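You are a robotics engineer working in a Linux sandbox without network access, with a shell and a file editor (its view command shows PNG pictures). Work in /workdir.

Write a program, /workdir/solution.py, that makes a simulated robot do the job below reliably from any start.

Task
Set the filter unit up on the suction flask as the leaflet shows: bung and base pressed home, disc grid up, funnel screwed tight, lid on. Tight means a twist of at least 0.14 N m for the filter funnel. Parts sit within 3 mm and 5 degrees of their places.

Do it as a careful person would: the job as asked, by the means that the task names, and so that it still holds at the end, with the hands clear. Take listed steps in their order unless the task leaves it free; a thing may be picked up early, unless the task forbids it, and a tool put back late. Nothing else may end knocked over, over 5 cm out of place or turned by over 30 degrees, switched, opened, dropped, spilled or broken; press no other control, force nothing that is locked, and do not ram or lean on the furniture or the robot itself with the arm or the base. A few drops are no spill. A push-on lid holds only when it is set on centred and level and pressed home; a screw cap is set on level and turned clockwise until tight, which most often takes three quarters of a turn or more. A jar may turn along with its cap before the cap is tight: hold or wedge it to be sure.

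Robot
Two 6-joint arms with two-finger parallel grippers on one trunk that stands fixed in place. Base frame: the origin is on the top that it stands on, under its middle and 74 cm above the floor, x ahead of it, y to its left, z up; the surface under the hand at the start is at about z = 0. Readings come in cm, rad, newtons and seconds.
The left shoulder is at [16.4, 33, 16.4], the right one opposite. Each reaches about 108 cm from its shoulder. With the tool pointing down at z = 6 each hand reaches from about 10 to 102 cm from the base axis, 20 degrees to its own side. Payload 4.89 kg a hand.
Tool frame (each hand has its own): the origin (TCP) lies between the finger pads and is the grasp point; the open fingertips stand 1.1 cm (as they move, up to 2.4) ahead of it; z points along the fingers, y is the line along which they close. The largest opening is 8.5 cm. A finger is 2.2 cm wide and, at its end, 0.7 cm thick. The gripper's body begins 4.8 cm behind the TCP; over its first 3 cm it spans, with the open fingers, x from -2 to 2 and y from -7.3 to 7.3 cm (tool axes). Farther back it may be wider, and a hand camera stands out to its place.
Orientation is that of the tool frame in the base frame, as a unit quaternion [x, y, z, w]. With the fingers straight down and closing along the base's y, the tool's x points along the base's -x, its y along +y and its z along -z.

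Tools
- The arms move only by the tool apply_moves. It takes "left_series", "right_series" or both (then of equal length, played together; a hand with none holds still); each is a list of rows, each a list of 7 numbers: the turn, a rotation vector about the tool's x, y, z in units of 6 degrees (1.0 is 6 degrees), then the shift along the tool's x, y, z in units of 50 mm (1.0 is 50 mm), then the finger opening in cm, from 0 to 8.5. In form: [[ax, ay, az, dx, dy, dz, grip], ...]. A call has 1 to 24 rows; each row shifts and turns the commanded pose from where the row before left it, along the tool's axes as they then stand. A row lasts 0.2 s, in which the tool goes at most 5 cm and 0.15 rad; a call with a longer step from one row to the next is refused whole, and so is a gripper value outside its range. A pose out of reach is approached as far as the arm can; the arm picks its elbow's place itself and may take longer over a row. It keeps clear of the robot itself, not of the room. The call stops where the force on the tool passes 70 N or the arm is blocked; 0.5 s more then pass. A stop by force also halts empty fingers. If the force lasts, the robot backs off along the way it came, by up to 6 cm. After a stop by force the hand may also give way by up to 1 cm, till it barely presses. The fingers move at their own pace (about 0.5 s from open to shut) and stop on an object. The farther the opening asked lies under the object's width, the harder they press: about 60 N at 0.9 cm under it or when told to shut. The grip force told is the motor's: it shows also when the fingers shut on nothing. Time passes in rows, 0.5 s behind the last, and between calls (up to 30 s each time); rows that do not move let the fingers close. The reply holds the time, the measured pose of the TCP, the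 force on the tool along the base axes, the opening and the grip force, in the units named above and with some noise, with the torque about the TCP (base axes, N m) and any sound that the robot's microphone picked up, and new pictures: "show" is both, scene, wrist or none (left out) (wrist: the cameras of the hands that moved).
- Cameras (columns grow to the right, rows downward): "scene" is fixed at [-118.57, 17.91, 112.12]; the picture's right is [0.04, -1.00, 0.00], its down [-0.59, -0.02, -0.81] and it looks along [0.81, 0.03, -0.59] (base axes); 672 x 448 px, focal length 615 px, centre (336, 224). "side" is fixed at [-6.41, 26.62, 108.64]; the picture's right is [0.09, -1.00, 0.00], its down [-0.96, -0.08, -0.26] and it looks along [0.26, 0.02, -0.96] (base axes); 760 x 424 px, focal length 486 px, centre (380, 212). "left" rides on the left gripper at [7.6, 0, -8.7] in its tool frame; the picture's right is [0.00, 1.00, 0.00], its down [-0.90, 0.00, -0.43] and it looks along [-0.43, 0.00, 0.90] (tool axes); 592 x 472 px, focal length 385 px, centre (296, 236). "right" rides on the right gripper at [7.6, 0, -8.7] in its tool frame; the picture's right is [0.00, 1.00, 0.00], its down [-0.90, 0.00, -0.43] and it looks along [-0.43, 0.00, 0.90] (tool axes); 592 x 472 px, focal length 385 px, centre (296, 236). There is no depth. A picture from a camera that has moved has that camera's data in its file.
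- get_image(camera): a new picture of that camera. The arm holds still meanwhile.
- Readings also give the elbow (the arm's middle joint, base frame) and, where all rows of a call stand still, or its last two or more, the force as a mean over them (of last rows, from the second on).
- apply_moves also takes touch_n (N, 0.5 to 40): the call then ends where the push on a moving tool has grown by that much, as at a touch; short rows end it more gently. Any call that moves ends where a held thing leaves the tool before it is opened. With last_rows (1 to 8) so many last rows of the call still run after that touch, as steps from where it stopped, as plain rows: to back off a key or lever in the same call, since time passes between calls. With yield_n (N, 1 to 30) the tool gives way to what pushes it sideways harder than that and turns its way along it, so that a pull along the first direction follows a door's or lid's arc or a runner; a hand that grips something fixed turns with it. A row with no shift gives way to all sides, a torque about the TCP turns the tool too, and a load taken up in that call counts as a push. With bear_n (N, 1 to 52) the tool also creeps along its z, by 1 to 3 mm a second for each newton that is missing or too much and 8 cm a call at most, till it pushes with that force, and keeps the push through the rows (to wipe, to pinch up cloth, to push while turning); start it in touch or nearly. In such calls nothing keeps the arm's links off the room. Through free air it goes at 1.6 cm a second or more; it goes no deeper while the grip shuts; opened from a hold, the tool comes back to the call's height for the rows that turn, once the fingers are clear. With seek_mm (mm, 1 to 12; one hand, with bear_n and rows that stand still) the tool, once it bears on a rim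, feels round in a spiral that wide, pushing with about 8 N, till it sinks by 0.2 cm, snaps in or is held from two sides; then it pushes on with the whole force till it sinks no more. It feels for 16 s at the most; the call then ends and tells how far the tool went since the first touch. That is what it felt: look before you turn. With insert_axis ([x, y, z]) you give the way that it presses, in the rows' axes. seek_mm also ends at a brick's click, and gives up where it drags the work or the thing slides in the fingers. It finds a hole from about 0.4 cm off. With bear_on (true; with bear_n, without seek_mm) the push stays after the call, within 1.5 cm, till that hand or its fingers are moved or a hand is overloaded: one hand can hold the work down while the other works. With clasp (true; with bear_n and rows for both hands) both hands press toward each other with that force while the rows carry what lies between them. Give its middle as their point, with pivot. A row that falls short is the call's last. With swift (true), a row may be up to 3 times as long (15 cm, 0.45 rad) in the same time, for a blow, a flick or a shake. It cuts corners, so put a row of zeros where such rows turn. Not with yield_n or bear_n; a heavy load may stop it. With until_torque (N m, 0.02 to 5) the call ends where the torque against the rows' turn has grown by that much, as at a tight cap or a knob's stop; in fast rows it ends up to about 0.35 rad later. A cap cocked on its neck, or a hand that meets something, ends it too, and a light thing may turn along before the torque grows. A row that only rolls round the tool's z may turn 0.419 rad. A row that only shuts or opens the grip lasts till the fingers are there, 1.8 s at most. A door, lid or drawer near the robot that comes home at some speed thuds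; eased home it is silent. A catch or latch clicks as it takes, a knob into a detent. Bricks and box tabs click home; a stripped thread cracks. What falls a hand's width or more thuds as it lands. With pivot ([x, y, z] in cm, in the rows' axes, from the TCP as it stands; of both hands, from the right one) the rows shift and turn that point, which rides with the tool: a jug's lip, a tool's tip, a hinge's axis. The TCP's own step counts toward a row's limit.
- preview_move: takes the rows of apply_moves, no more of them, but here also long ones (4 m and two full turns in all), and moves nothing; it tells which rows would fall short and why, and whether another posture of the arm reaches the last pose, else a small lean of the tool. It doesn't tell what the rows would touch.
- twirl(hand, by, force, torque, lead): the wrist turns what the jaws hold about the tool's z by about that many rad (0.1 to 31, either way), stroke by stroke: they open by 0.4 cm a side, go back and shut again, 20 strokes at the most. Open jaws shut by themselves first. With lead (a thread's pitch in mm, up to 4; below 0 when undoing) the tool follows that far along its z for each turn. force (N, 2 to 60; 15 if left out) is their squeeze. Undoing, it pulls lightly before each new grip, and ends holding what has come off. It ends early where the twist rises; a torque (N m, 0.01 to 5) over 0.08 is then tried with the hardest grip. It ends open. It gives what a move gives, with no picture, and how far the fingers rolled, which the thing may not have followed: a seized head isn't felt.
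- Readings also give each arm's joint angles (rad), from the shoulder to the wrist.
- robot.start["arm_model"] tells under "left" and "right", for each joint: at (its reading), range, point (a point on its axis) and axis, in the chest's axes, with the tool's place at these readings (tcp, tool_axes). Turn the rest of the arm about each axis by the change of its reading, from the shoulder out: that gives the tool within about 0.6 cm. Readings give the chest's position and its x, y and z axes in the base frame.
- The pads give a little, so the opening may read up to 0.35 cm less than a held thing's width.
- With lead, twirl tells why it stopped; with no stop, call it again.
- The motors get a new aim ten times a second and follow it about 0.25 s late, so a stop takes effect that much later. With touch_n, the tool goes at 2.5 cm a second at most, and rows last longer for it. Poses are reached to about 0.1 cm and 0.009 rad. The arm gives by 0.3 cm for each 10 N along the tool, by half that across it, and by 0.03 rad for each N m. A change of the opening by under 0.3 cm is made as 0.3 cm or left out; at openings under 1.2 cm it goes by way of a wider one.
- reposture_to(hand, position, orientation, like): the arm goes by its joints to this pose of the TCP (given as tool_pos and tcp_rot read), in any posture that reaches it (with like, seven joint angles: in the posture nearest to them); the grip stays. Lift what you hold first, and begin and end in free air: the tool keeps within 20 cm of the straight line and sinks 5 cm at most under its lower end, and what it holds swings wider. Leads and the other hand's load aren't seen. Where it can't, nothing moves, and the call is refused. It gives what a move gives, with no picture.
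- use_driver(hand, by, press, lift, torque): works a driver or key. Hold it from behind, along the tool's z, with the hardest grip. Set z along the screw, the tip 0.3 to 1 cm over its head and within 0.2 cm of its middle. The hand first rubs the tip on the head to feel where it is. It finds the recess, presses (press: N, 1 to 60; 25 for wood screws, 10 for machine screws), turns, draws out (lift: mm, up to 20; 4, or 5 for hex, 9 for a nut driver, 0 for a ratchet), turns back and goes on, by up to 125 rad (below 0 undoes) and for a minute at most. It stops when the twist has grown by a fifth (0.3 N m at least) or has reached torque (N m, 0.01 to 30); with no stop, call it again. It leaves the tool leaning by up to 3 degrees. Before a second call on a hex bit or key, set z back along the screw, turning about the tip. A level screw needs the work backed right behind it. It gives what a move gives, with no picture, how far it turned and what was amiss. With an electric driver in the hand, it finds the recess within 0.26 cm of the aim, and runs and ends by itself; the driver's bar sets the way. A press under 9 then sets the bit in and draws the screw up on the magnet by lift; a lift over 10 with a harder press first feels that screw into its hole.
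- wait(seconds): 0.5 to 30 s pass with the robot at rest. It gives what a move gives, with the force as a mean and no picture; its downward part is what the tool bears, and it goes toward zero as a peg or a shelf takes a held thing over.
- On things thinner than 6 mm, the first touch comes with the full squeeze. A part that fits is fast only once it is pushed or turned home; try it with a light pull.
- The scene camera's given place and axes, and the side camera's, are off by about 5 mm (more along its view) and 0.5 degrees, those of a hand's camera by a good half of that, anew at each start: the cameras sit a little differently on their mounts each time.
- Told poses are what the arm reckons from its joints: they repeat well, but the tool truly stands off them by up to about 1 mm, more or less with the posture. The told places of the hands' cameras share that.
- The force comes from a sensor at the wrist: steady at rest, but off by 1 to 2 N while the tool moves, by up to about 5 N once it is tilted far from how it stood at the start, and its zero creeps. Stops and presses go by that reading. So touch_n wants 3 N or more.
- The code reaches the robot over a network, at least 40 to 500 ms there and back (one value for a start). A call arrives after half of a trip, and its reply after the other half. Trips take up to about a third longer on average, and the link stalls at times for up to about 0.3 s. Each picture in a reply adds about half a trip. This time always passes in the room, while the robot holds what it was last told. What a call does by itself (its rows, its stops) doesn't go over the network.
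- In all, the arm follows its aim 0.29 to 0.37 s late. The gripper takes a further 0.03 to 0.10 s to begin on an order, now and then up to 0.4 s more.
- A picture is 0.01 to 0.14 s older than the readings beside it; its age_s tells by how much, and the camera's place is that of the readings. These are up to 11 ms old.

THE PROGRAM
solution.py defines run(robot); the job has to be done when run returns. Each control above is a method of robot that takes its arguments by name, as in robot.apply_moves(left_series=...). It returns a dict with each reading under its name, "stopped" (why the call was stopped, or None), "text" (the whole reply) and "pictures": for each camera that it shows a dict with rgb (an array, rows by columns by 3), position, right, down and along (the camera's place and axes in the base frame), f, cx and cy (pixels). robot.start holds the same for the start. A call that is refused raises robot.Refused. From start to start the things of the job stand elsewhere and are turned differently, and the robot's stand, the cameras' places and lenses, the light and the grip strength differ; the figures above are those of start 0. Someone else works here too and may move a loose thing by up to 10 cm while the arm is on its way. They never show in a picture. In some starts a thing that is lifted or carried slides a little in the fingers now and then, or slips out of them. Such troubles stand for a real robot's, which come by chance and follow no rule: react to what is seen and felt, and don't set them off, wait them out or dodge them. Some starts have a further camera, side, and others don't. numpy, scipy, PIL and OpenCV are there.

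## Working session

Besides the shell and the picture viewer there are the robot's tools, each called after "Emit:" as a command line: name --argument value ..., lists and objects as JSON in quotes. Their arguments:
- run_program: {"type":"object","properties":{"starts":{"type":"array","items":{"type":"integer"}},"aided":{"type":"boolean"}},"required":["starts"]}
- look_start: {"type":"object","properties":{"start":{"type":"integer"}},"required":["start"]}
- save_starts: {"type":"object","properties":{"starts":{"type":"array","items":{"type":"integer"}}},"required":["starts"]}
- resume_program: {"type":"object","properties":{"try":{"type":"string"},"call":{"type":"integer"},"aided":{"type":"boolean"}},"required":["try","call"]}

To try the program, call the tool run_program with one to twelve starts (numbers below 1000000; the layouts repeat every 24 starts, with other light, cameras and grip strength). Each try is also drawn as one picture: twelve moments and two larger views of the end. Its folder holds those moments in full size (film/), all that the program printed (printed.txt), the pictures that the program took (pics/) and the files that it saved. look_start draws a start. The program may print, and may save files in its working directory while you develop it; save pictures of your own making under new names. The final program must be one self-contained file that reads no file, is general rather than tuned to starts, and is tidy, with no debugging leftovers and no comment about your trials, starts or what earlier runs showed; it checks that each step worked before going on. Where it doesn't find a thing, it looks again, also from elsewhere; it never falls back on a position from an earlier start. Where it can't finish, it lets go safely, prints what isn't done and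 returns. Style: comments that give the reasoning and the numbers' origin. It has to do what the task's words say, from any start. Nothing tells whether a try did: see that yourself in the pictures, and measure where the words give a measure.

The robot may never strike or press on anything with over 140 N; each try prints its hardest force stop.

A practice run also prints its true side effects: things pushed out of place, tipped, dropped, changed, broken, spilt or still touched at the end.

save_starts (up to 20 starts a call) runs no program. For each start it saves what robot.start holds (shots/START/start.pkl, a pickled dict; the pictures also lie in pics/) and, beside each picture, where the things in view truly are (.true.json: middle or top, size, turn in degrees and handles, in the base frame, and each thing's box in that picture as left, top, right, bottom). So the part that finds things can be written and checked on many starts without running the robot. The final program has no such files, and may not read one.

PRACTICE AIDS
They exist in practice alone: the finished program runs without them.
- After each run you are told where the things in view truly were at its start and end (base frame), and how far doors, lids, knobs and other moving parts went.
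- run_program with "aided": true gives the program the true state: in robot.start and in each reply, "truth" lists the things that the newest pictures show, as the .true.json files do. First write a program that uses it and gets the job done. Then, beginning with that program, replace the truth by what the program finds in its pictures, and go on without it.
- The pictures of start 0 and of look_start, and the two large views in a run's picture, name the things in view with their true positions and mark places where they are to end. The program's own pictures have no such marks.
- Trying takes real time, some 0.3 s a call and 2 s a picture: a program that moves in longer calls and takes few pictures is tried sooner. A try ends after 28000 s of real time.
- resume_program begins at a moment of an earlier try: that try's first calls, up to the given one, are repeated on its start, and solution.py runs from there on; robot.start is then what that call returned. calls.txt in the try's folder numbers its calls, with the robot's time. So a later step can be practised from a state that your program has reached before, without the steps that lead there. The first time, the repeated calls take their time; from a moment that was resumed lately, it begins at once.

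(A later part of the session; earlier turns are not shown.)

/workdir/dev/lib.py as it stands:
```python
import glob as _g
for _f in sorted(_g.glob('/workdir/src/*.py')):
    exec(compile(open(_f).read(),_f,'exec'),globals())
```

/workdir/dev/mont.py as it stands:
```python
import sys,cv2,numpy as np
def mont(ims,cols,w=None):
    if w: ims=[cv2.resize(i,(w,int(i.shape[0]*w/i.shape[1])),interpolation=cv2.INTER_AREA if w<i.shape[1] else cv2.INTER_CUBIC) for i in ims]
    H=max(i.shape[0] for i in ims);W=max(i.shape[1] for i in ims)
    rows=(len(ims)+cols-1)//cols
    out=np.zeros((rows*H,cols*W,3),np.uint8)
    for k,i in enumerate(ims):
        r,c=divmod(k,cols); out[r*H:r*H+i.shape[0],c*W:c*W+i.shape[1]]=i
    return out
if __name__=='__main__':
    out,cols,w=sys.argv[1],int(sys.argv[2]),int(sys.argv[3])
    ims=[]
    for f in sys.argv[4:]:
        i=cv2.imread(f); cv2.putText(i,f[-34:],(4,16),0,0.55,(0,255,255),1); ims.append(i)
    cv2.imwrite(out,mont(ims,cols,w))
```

```bash
cd /workdir; ls; ls dev src; wc -l src/*; cat solution.py | head -30; cat dev/harness.py
```

```text
dev
pics
runs
shots
solution.py
src
start0
v
dev:
__pycache__
basic.py
ck.py
e1.py
ed.py
exp.py
harness.py
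kin.py
lib.py
mont.py
s_survey.py
sm.sh
t_a.py
t_b.py
t_ba.py
t_ba2.py
t_balls.py
t_c.py
t_f2.py
t_find.py
t_grip.py
t_h.py
t_l.py
t_map.py
t_map2.py
t_map3.py
t_models.py
t_mount.py
t_p2.py
t_p3.py
t_plan.py
t_pole.py
t_pr.py
t_pr2.py
t_prev.py
t_prof.py
t_refine.py

src:
10_geometry.py
20_arm.py
30_plan.py
40_view.py
50_fit.py
52_parts.py
54_find.py
56_holds.py
60_rig.py
70_survey.py
80_place.py
84_grasp.py
90_job.py
   117 src/10_geometry.py
   186 src/20_arm.py
   203 src/30_plan.py
   229 src/40_view.py
   204 src/50_fit.py
    64 src/52_parts.py
   179 src/54_find.py
    66 src/56_holds.py
   133 src/60_rig.py
   109 src/70_survey.py
   221 src/80_place.py
   159 src/84_grasp.py
   445 src/90_job.py
  2315 total
import sys,re; sys.path.insert(0,'/workdir/dev')
from ck import *
def run(robot):
    job=ck('031_start11',130); rig=job.rig; rig.robot=robot; pl=job.place; h='right'; rng=np.random.default_rng(1); D=[]
    HOLDS[BASE][:]=[Hold(5.5,6.55,1.3,0,0,0)]
    job.pick_up(BASE); job.check_hold(h); rig.set_grip(h,0); hold=pl.load[h][1]; print(inv(hold.tool))
    pl.park(h,[np.array([50.,-50,0])])
    def left():
        c,r=robot_balls('left',rig.joints('left'),np.vstack([gripper_balls(8.5),CAMERA_BALLS]),SEEN_BALLS); B=np.c_[c[0],r]; return B[B[:,3]>1.5]
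    def many(B,n):
        allb=np.vstack([FIXED_BALLS,left()]); sp=pl.space(h); J=[]
        for _ in range(25000):
            b=B[rng.integers(len(B))]; d=unit(rng.normal(size=3)); p=b[:3]+b[3]*d
            if (norm(allb[:,:3]-p)-allb[:,3]).min()<-.5 or (norm(allb[:,:3]-p-9*d)-allb[:,3]).min()<7 or any(norm(p-j[0])<2.5 for j in J): continue
            P=np.array([[frame(p+s*d,d)@turn(a*Z)@hold.tool for s in (10,3,-1)] for a in circle(4)]); q=joints_for(h,P)
            ok=~np.isnan(q).any((1,2))&(sp.clearance(q[:,0])>0)&(abs(q[:,:,5]).max(1)<1.5)
            if ok.any(): J.append((p,d,q[ok][0,0]))
            if len(J)==n: break
        print(len(J))
        while J:
            p,d,q=J.pop(int(np.argmin([norm((j[2]-rig.joints(h))*LEVER) for j in J])))
            try: pl.travel(h,[q])
            except Setback as e: print(e); continue
            a=rig.pose(h); t=rig.feel(h,-11.5*d,.25,4.0); text=rig.readings['text']
            D.append((rig.joints('left'),job.held_pose(h)[:3,3],d,t,'out of reach' in text,p))
            try: rig.straight(h,a)
            except Setback as e: print(e)
            pickle.dump(D,open('touch.pkl','wb'))
            if rig.opening(h)<5: print('lost'); raise SystemExit
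    for q in ([.5,1,.4,-.1,1.57,0],[.25,.9,.4,-.1,1.57,0],[.8,.2,1.4,1.6,1.57,0],[-.4,.4,1.2,1.6,1.57,0]):
# dev wrapper: logs, checkpoints, resume
import sys,os; sys.path.insert(0,'/workdir/dev')
from exp import *
import lib, traceback
from t_map import draw
from mont import mont
class Spy:
    def __init__(s,robot,n=0): s.r=robot; s.start=robot.start; s.Refused=robot.Refused; s.n=n; s.T={}; s.upd(robot.start)
    def upd(s,r): s.T.update({t['name']:t for t in r.get('truth',[])})
    def __getattr__(s,k):
        f=getattr(s.r,k)
        def g(**kw):
            s.n+=1; r=f(**kw); s.upd(r)
            if k!='get_image':
                h='left' if 'left_series' in kw else 'right'; opt={a:b for a,b in kw.items() if 'series' not in a}
                extra=[l for l in r['text'].split('\n') if not l.startswith(('left_','right_','chest','time','left joints','right joints'))]
                rows=kw.get(h+'_series',[[0]*7])
                if opt or extra or (not np.any(np.array(rows)[:,:6]) and r[h+'_gripper_force']>2): log(f"  {h[0]} {opt} n{len(rows)} g{rows[-1][6]:.1f}",r[h+'_tool_pos'],'F',r[h+'_force'],'M',r[h+'_moment'],'op',r[h+'_opening'],r[h+'_gripper_force'],[e.replace('the force on the tool changed by as much as was asked','TOUCH').split('; the commanded')[0].replace('stopped in row','st').replace(f' ({h} hand)','')[:170] for e in extra] or '')
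            return r
        return g
spy=None; t0=time.time(); fitn=[0]
def log(*a):
    with open('log.txt','a') as f: print(f'[{spy.n} {time.time()-t0:.0f}s]',*a,file=f)
def true(part):
    t=spy.T.get(NAMES[part.name]); return f"TRUE {t['centre']} y{t['yaw']} t{t['tilt']} z{t['foot_top_z'][0]}" if t else ''
def say(part,P): return f"{part.middle(P)} tilt {angle(P[:3,2],Z)/DEG:.1f} z {P[2,3]:.2f}"
def short(a):
    if isinstance(a,Part): return a.name
    if isinstance(a,str): return a
    if isinstance(a,Way): return f"way({a.hand} {np.arctan2(-a.hold.tool[0,2],-a.hold.tool[2,2])/DEG:.0f} c{a.cost:.1f})"
    return ''
def trace(cls,name):
    f=getattr(cls,name)
    def g(self,*a,**k):
        log(name,*[x for x in map(short,a) if x]); return f(self,*a,**k)
    setattr(cls,name,g)
lastfit=[]
def save_fit(tag,fit):
    pickle.dump((fit.pose,fit.views),open(f'fit_{spy.n:04d}_{tag}.pkl','wb'))
    try: cv2.imwrite(f'fit_{spy.n:04d}_{tag}.jpg',mont([cv2.resize(draw(v,[fit],2,30),(330,330)) for v in fit.views[-3:]],3))
    except Exception as e: log('nodraw',e)
def instrument():
    View.__getstate__=lambda s:{k:v for k,v in s.__dict__.items() if k not in('edges','colours')}
    Rig.__getstate__=lambda s:{k:({a:b for a,b in v.items() if a!='pictures'} if k=='readings' else v) for k,v in s.__dict__.items() if k!='robot'}
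    Job.__getstate__=lambda s:{k:v for k,v in s.__dict__.items() if k!='troubles'}
    fi=Fit.__init__
    def init(s,*a,**k): fi(s,*a,**k); lastfit[:]=lastfit[-3:]+[s]
    Fit.__init__=init
    for n in 'pick_up grip deliver lay_down set_on press_home screw_tight let_go locate withdraw make_room'.split(): trace(Job,n)
    for n in 'search lose'.split(): trace(Workplace,n)
    def after(cls,name,fn):
        f=getattr(cls,name)
        def g(self,*a,**k):
            r=None
            try: r=f(self,*a,**k); return r
            finally: fn(self,r,*a)
        setattr(cls,name,g)
    def conf(s,r,part,views,*a):
        f=lastfit[-1]; log('confirm',part.name,r,len(views),'m%.2f s%.2f n%d'%(getattr(f,'merit',-1),f.support,f.count),say(part,f.pose),true(part)); save_fit('c'+part.name,f)
    after(Workplace,'confirm',conf)
    def insp(s,r,part,views,*a):
        f=min(lastfit[-3:],key=lambda f:unlikeness(f.pose,s.place.poses.get(part,lastfit[-1].pose))); log('inspect',r,part.name,len(views),'s%.2f n%d'%(f.support,f.count),say(part,f.pose),true(part)); save_fit('i'+part.name,f)
    after(Job,'inspect',insp)
    def hold(s,r,hand):
        view=lastfit[-1].views[0]; part,h=s.place.load[view.name]; f=min(lastfit[-3:],key=lambda f:norm((f.pose-view.tool@inv(h.tool)).ravel()))
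        log('hold',part.name,['%.2f'%x.support for x in lastfit[-3:] if x.views[0] is view],f.count,f.offset*f.spread*[1,1,1,57,57,57],say(part,f.pose),true(part)); save_fit('h'+part.name,f)
    after(Job,'check_hold',hold)
    after(Groping,'missed',lambda s,r,o:log('    MISS',o,'z %.2f'%job.held_pose(*job.place.load)[2,3],'next',s.best()))
    lg=Job.let_go
    def let_go(s,hand):
        if hand in s.place.load: log('    PUT',s.place.load[hand][0].name,s.held_pose(hand)[:3,3]-flat(s.place.last_seen[FLASK]))
        return lg(s,hand)
    Job.let_go=let_go
    after(Workplace,'spot',lambda s,r,part,views,*a:log('spot',part.name,r,len(views),say(part,s.poses[part]) if r else '',true(part)))
    sg=lib.sightings
    def sight(part,*a,**k):
        F=sg(part,*a,**k); log('  sightings',[(round(f.merit,2),*map(int,part.middle(f.pose)[:2]),int(angle(f.pose[:3,2],Z)/DEG)) for f in F[:3]]); return F
    lib.sightings=sight
    def checkpoint(s,*a): pickle.dump(s,open(f'ck_{spy.n}.pkl','wb')); log('CHECKPOINT')
    m=Job.mount
    def mount(s,part):
        if part in s.place.stack: return
        if part.name==STOP[0]: checkpoint(s); raise SystemExit
        checkpoint(s)
        try: return m(s,part)
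        except Exception as e:
            log('SETBACK',repr(e)); STOP[1]-=1
            if STOP[1]<0: print('too many',repr(e)); traceback.print_exc(file=open('log.txt','a')); raise SystemExit
            raise
    Job.mount=mount
STOP=[None,3]
def relink(job):
    N={p.name:p for p in PARTS}
    def fix(x):
        if isinstance(x,Part): return N[x.name]
        if type(x) is dict: return {fix(k):fix(v) for k,v in x.items()}
        if type(x) in(list,tuple,set): return type(x)(fix(v) for v in x)
        return x
    for o in job,job.place: o.__dict__.update(fix(o.__dict__))
def main(robot,resume=None,stop=None,setbacks=3):
    global spy,t0,job
    np.set_printoptions(legacy='1.25'); t0=time.time()
    STOP[:]=stop,setbacks
    if not hasattr(Job,'_i'): instrument(); Job._i=1
    try:
        if resume:
            spy=Spy(robot,resume[1]); job=pickle.load(open(f'/workdir/runs/{resume[0]}/ck_{resume[1]}.pkl','rb')); job.rig.robot=spy; relink(job); job.troubles=(Setback,robot.Refused)
        else: spy=Spy(robot); job=Job(spy)
        job.run()
    except SystemExit: pass
    print('stack',len(job.place.stack),'calls',spy.n,'real',round(time.time()-t0),'cpu',round(time.process_time()))
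```

```bash
cd /workdir; cat src/90_job.py
```

```text
# ---------------------------------------------------------------------------
# The job.
# ---------------------------------------------------------------------------

SQUEEZE = 0.7       # the opening asked lies this far under a part's width: 35 to 50 N
TOUCH = 4.0         # N: just over what the force sensor is off by while the tool moves
PRESS = 50.0        # N: push fits take up to 45
TIGHT = 0.22        # N m: the 0.14 asked for, with a margin for the sensor's noise
THREAD = 3 * np.pi  # the funnel's thread takes a turn and a half


class Groping:
    """Where to try next for a seat that is narrower than the eye is sure.

    It is likeliest at the aim, more in doubt along the line of sight than
    across it, and unlikely wherever a try has met the rim.
    """

    OFFSETS = np.dstack([*np.mgrid[-0.6:0.6:49j, -0.6:0.6:49j], np.zeros((49, 49))])

    def __init__(self, sight, slack):
        self.slack = slack
        self.chance = (1 + (norm(self.OFFSETS) ** 2 - 0.5 * (self.OFFSETS @ sight) ** 2) / 0.2 ** 2) ** -2.5

    def best(self):
        return self.OFFSETS.reshape(-1, 3)[np.argmax(ndimage.gaussian_filter(self.chance, 2))]

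    def missed(self, offset):
        self.chance *= 1 - 0.9 * np.exp(-(norm(self.OFFSETS - offset) / self.slack) ** 4)


class Job:
    def __init__(self, robot):
        self.place = Workplace(robot)
        self.rig = self.place.rig
        self.troubles = (Setback, robot.Refused)
        self.failures = []      # tool poses at which something went wrong
        self.engaged = {}       # for a hand whose fingers are at a part: the hold
        self.screwed = 0.0      # how far the funnel was turned since it was set on

    # Finding a part

    def find(self, hand, part, near):
        """Looks closely at a resting part. Gives the view, or None if it or another has moved."""
        place = self.place
        view = place.look_at(hand, apply(place.poses[part], 0.7 * part.height * Z), 26.0, near)
        others = [other for other, pose in place.poses.items() if other not in (part, *place.stack)
                  and norm(pose[:3, 3] - view.eye) < 40 and place.in_sight(view, other.middle(pose))]
        moved = [other for other in (part, *others) if not place.confirm(other, [view], 0.4)]
        for other in moved:
            place.lose(other)
        for other in moved:
            if not place.spot(other, [view], 14):
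                self.locate(other)
        return None if moved else view

    def locate(self, part):
        """Finds a lost part: on the stack if it was lost over that, and else on the bench."""
        place = self.place
        if (part not in place.stack and place.last_seen[part][2] > 10
                and norm(flat(place.last_seen[part] - place.last_seen[FLASK])) < 12):
            place.note(part, shift(flat(place.last_seen[FLASK]) + SEATS[part].loose * Z))
            if self.inspect(part, self.look_at_seat(part)):
                return
        place.search(part)

    def planner(self, part):
        place = self.place
        if FLASK not in place.poses:
            self.locate(FLASK)
        if part not in place.poses and not place.load:
            self.locate(part)
        return Planner(place, part, self.failures)

    # Taking it

    def approach(self, part):
        """Brings a hand before the part, open and lined up with it."""
        place = self.place
        for _ in range(4):
            planner = self.planner(part)
            ways = planner.grasps()
            if not ways:
                place.lose(part)        # a new search also maps its surroundings afresh
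                raise Setback("no hand can take it where it lies")
            hand = ways[0].hand
            place.park(OTHER[hand], planner.work)
            if self.find(hand, part, ways[0].joints):
                way = self.go_to([way for way in ways if way.hand == hand])
                if place.confirm(part, [place.look(hand)], 0.2):
                    return way
        raise Setback("it is not where it was seen")

    def go_to(self, ways):
        """Travels to the beginning of one of the ways, all of one hand, and gives that one."""
        hand = ways[0].hand
        if hand not in self.place.load:
            ways = [way for way in ways if way.hold.width == ways[0].hold.width]
            self.rig.set_grip(hand, ways[0].hold.width + PLAY)
        return ways[self.place.travel(hand, [way.joints for way in ways])]

    def grip(self, way, part):
        """From the stand-off straight in, and shut."""
        rig, hand, goal = self.rig, way.hand, self.place.poses[part] @ way.tool
        rig.straight(hand, goal @ shift(-STAND_OFF * Z))
        self.engaged[hand] = way.hold
        blocked = rig.feel(hand, goal[:3, 3] - rig.pose(hand)[:3, 3], 0.3, 1.5 * TOUCH)
        if not blocked:
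            rig.set_grip(hand, way.hold.width - SQUEEZE)
        if blocked or not self.grips(hand, way.hold):
            self.failures.append(goal)
            raise Setback("the fingers did not get hold of it")

    def grips(self, hand, hold):
        """The pads give by up to 0.35 cm; empty fingers reach the opening that was asked."""
        return -0.55 < self.rig.opening(hand) - hold.width < 0.3

    def let_go(self, hand):
        self.rig.set_grip(hand, self.engaged.pop(hand).width + PLAY)
        self.place.load.pop(hand, None)
        self.rig.straight(hand, self.rig.pose(hand) @ shift(-STAND_OFF * Z), 1.0)

    def pick_up(self, part):
        place, rig = self.place, self.rig
        way = self.approach(part)
        self.grip(way, part)
        pose = place.poses.pop(part)
        place.load[way.hand] = part, way.hold
        rig.snaps, self.screwed = 0, 0.0
        rig.move_by(way.hand, lift_of(part, pose) * Z)

    def make_room(self):
        """Sets the flask a little aside, if it stands too close by a shoulder to be worked on."""
        place, rig = self.place, self.rig
        planner = self.planner(FLASK)
        if crampedness(place, planner.work[0]) < np.inf:
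            return
        way, step = removal(planner)
        place.park(OTHER[way.hand], planner.work)
        if self.find(way.hand, FLASK, way.joints):
            self.go_to([way])
            if place.confirm(FLASK, [place.look(way.hand)], 0.2):
                self.grip(way, FLASK)
                rig.move_by(way.hand, 0.6 * Z)
                rig.move_by(way.hand, step)
                rig.feel(way.hand, -1.2 * Z, 0.1, TOUCH)
                place.note(FLASK, shift(step) @ place.poses[FLASK])
                return self.let_go(way.hand)
        raise Setback("the flask is not where it was seen")

    def check_hold(self, hand):
        """Measures how the part sits in the fingers, and takes that for the hold. Gives the view."""
        place, view = self.place, self.rig.look(hand)
        part, hold = place.load[hand]
        # Flat pads leave it free to slide between them and to swing round the line they close along.
        fit = refit(part.solid, view.tool @ inv(hold.tool), view.tool @ shift(hold.contact),
                    [0.1, 0.03, 0.1, 0.01, 0.02, 0.01], [0.5, 0.03, 0.5, 0.01, 0.15, 0.01], [view],
                    [(other.solid, place.poses[other]) for other in place.stack if other in place.poses])
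        if not self.grips(hand, hold) or fit.support < 0.25:
            raise Setback("it does not sit in the fingers")
        hold = copy.copy(hold)
        hold.tool = inv(fit.pose) @ view.tool
        place.load[hand] = part, hold
        view.held = place.carried(hand, view.tool)
        return view

    def held_pose(self, hand):
        return self.rig.pose(hand) @ inv(self.place.load[hand][1].tool)

    # Setting it down

    def deliver(self, hand, part):
        """Sets the held part on its seat if this hold allows, and else where it can be taken anew."""
        for _ in range(3):
            planner = self.planner(part)
            planner.parked[OTHER[hand]] = self.rig.joints(OTHER[hand])
            self.check_hold(hand)
            hold = self.place.load[hand][1]
            ways = planner.seatings(hand, hold) if hold.cost is not None else []
            if not ways:
                return self.lay_down(hand, planner, planner.detours[1])
            first = self.find(hand, SEATS[part].carrier, ways[0].joints)
            if first:
                self.go_to(ways)
                return self.set_on(hand, part, first)
            self.place.park(OTHER[hand], [self.place.last_seen[FLASK]])
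        raise Setback("the flask is not where it was seen")

    def lay_down(self, hand, planner, layings=()):
        """Lays the held part on the bench: in the cheapest of the layings, or else wherever it can."""
        place = self.place
        part, hold = place.load[hand]
        layings = [*layings, *((99.0, rest, rest) for _, rest in planner.layings())]
        options = sorted(((onward + way.cost, way, rest) for onward, released, rest in layings
                          for way in planner.ways(hand, hold, shift(0.2 * Z) @ released, HOVER, True, 12)[:1]),
                         key=lambda option: option[0])
        rest = options[place.travel(hand, [way.joints for _, way, _ in options])][2]
        if not self.rig.feel(hand, -(HOVER + 1.2) * Z, 0.1, TOUCH):
            place.top[within(10, rest[:3, 3])] = 0
            raise Setback("there is no bench under it")
        place.note(part, rest)
        self.let_go(hand)

    def seat_of(self, part):
        return flat(self.place.last_seen[FLASK]) + SEATS[part].rim * Z

    def line_up(self, hand, foot):
        """Brings the held part upright, with its foot at that point."""
        goal = frame(foot, Z, self.held_pose(hand)[:3, 0]) @ self.place.load[hand][1].tool
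        self.rig.straight(hand, goal, 0.7)

    def lift_to(self, hand, height):
        self.rig.move_by(hand, (height - self.held_pose(hand)[2, 3]) * Z)

    def take_aim(self, hand, part, earlier):
        """Measures the held part and its seat in one picture, where the camera's errors cancel."""
        view = self.check_hold(hand)
        if not all(self.place.confirm(SEATS[part].carrier, views, 0.12) for views in ([view], [*earlier, view])):
            raise Setback("the flask is not where it was seen")
        return view

    def set_on(self, hand, part, view):
        """Lines the part up by eye, and lets it down till it is felt to have gone in."""
        rig, seat = self.rig, SEATS[part]
        self.check_hold(hand)
        for gap in (1.6, 0.9):
            self.line_up(hand, self.seat_of(part) + gap * Z)
            view = self.take_aim(hand, part, [view])
        groping = Groping(unit(self.seat_of(part) - view.eye), seat.slack)
        # Sliding round on the rim would rock the light flask, so the part is lifted for each try.
        for attempt in range(1, 31):
            # The joints lag by about 1 mm in the way they last went: the aim is set on the way down.
            for gap in (0.7, 0.5, 0.3):
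                self.line_up(hand, self.seat_of(part) + groping.best() + gap * Z)
            touched = rig.feel(hand, (seat.home - 0.7 - self.held_pose(hand)[2, 3]) * Z, 0.1, TOUCH)
            if self.held_pose(hand)[2, 3] < seat.entered:
                self.check_hold(hand)       # the hand also goes deep if the part slides up in it
            if not touched:
                break
            if self.held_pose(hand)[2, 3] < seat.entered:
                if self.held_pose(hand)[2, 3] > seat.loose + 0.4:       # it rubs on the way in
                    rig.feel(hand, (seat.loose - self.held_pose(hand)[2, 3]) * Z, 0.1, 2.5 * TOUCH)
                self.place.note(part, self.held_pose(hand))
                return self.let_go(hand)
            groping.missed(flat(self.held_pose(hand)[:3, 3] - self.seat_of(part)))
            self.lift_to(hand, seat.rim + 0.9)
            if attempt % 4 == 0:
                self.take_aim(hand, part, [])       # the tries may have nudged the flask
        self.failures.append(rig.pose(hand))
        raise Setback("it did not go into its seat")

    # Making it fast

    def over(self, part, holds):
        """The ways from above to a part on the stack: by the first hold that has any, and the better hand."""
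        planner = self.planner(part)
        pose = shift(self.place.poses[part][:3, 3])
        for hold in holds:
            ways = max((planner.ways(hand, hold, pose, HOVER, False) for hand in HANDS),
                       key=lambda ways: len(ways) - 3 * ways[0].cost if ways else -99)
            if ways:
                self.place.park(OTHER[ways[0].hand], planner.work)
                return ways
        raise Setback("no hand gets at it from above")

    def press_home(self, part):
        place, rig, seat = self.place, self.rig, SEATS[part]
        # The fingertips bear on the bung beside its hole, and on the floor of the base's recess.
        # Close by its own shoulder the hand has to lean.
        face = {BUNG: 2.7, BASE: 7.8}[part]
        way = self.go_to(self.over(part, [Hold(1.2 - PLAY, face, 0.0, 0.4, lean * DEG)
                                          for lean in (0, -10, 10, -20, 20)]))
        hand = way.hand
        self.expect_seated(part, [place.look(hand)])
        rig.straight(hand, shift(apply(place.poses[part], face * Z) + (1.2 - face) * Z) @ way.tool, 1.0)
        self.engaged[hand] = way.hold
        if not rig.feel(hand, -2.2 * Z, 0.1, TOUCH):
            raise Setback("it is not under the fingers")
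        down = (-Z @ rig.pose(hand)[:3, :3]).tolist()
        # It goes home by a mere millimetre, so the snap is the surer sign.
        for force in (PRESS, PRESS + 2):
            rig.rest(hand, 10, bear_n=force, insert_axis=down)
            rig.rest(hand, 6, bear_n=3.0, insert_axis=down)
            if rig.snaps:
                break
        tips = apply(rig.pose(hand), np.outer([-0.7, 0.7], X) + fingertip(rig.opening(hand)) * Z)
        proud = tips[:, 2].min() - face - seat.home
        self.let_go(hand)
        if proud > (0.3 if rig.snaps else 0.15):
            raise Setback(f"it still stands {10 * proud:.0f} mm proud")

    def screw_tight(self, part):
        """Turns the funnel clockwise, stroke by stroke, till it has twice withstood the twist."""
        place, rig = self.place, self.rig
        ways = sorted(self.over(part, [TWIST]), key=lambda way: way.joints[5])
        # The longest run of neighbouring ways is the arc through which the hand can roll.
        breaks = np.flatnonzero(np.diff([way.joints[5] for way in ways]) > 0.3) + 1
        arc = [ways[k] for k in max(np.split(np.arange(len(ways)), breaks), key=len)]
        hand, sweep = arc[0].hand, arc[-1].joints[5] - arc[0].joints[5]
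        if sweep < 0.5:
            raise Setback("no hand has room to turn it")
        way = self.go_to([arc[0] if hand == "right" else arc[-1]])
        self.expect_seated(part, [place.look(hand)])
        place.note(part, shift(flat(apply(place.poses[part], 6 * Z)) + SEATS[part].loose * Z))
        self.grip(way, part)
        rows, withstood, most = int(sweep / (18 * DEG)) + 1, False, self.screwed + 2 * THREAD
        while self.screwed < most:
            # Pushing down wedges the stack against the bench; harder, once that is found to turn along.
            roll, push = rig.joints(hand)[5], 25.0 if self.screwed < THREAD + 2 else PRESS
            stopped = rig.send(hand, [np.eye(4)] * 3 + [turn(sweep / rows * Z)] * rows,
                               bear_n=push, until_torque=TIGHT)
            stroke = abs(rig.joints(hand)[5] - roll)
            self.screwed += stroke
            rig.rest(hand, 6, bear_n=1.0)
            if "torque" not in stopped if stopped else stroke < sweep / 3:
                raise Setback(stopped or "the hand cannot turn there")
            if stopped and withstood and stroke < 1.2:
                return self.let_go(hand)
            withstood = bool(stopped)
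            rig.set_grip(hand, way.hold.width + PLAY)
            rig.send(hand, [turn(-stroke / rows * Z)] * rows + [np.eye(4)])
            rig.set_grip(hand, way.hold.width - SQUEEZE)
        raise Setback("it does not come tight")

    # Checking

    def look_at_seat(self, part):
        """Two views of the stack's top from different sides, or one where there is no more room."""
        point, views = self.seat_of(part), []
        hand = min(HANDS, key=lambda hand: norm(self.rig.pose(hand)[:3, 3] - point))
        views.append(self.place.look_at(hand, point, 22.0))
        if next(self.place.viewpoints(hand, point, 22.0, self.rig.joints(hand), views), None) is not None:
            views.append(self.place.look_at(hand, point, 22.0, earlier=views))
        return views

    def inspect(self, part, views):
        """Measures how a part sits on the stack. Tells whether it shows there at all."""
        place, before = self.place, self.place.poses[part]
        # One view alone tells little of the height. The part may have sunk in since it was let go.
        sunk = 0.1 if len(views) == 1 else 0.3
        guesses = [before, shift(flat(part.middle(before)) + SEATS[part].loose * Z)]
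        fit = max((refit(part.solid, guess, shift(part.middle(guess)), [0.15, 0.15, sunk / 2, 0.03, 0.03, 0],
                         [0.6, 0.6, sunk, 0.1, 0.1, 0], views, place.neighbours(part)) for guess in guesses),
                  key=lambda fit: fit.support)
        if merit(part, fit) < 0.8 * CONVINCING[part]:
            place.lose(part)
            return False
        place.note(part, fit.pose)
        return True

    def seated(self, part):
        pose, seat = self.place.poses.get(part), SEATS[part]
        return (pose is not None and angle(pose[:3, 2], Z) < 4 * DEG
                and norm(flat(pose[:3, 3] - self.seat_of(part))) < 1.0
                and seat.home - 1 < pose[2, 3] < seat.entered + 0.1)

    def expect_seated(self, part, views):
        if not (self.inspect(part, views) and self.seated(part)):
            if not self.place.confirm(SEATS[part].carrier, views, 0.4):
                self.place.lose(FLASK)
            raise Setback("it does not sit upright in its seat")

    # The whole

    def mount(self, part):
        place = self.place
        if place.top is None:
            place.look_round()
        for _ in range(10):
            if place.load:
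                self.deliver(*place.load, part)
            elif part not in place.poses:
                self.planner(part)
            elif not self.seated(part):
                if part is not LID:
                    self.make_room()
                self.pick_up(part)
        if not self.seated(part):
            raise Setback("it did not get to its seat")
        if part in (BUNG, BASE):
            self.press_home(part)
        elif part is FUNNEL:
            self.screw_tight(part)
        else:
            self.expect_seated(part, self.look_at_seat(part))
        place.stack.append(part)
        place.note(part, place.poses[part])

    def recover(self):
        """After a setback: gets the hands free of the work, and notes what has left the fingers."""
        place, rig = self.place, self.rig
        for hand in list(self.engaged):
            rig.rest(hand, 3)
            if hand not in place.load:
                self.let_go(hand)
                continue
            (part, hold), pose = place.load[hand], self.held_pose(hand)
            place.last_seen[part] = part.middle(pose)
            offset = pose[:3, 3] - self.seat_of(part)
            at_seat = norm(flat(offset)) < 3 and offset[2] < HOVER - 0.5
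            if self.grips(hand, hold):
                if at_seat:
                    self.lift_to(hand, SEATS[part].rim + HOVER)
            elif at_seat or part.middle(pose)[2] < 8:
                self.let_go(hand)
            else:
                del place.load[hand], self.engaged[hand]

    def persevere(self, part):
        """Tells whether the part could be mounted, in a few goes."""
        for _ in range(8):
            try:
                self.recover()
                self.mount(part)
                return True
            except self.troubles as trouble:
                print(f"Trouble with the {part.name}: {trouble}.")
                self.place.berth += 2.0 * isinstance(trouble, Blocked)
        return False

    def withdraw(self):
        """Puts down whatever is still held, and takes both hands clear."""
        place = self.place
        with contextlib.suppress(*self.troubles):
            self.recover()
            for hand, (part, _) in list(place.load.items()):
                self.lay_down(hand, Planner(place, part, self.failures))
        for hand in HANDS:
            with contextlib.suppress(*self.troubles):
                if hand in place.load:
                    self.rig.feel(hand, -self.rig.pose(hand)[2, 3] * Z, 0.2, TOUCH)
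                    self.let_go(hand)
                place.park(hand, [place.last_seen.get(FLASK, np.zeros(3))])

    def run(self):
        done = list(itertools.takewhile(self.persevere, SEATS))
        self.withdraw()
        if len(done) < len(SEATS):
            print("Not done:", ", ".join(part.name for part in SEATS if part not in done))
        else:
            print("The filter unit is set up.")


def run(robot):
    Job(robot).run()
```

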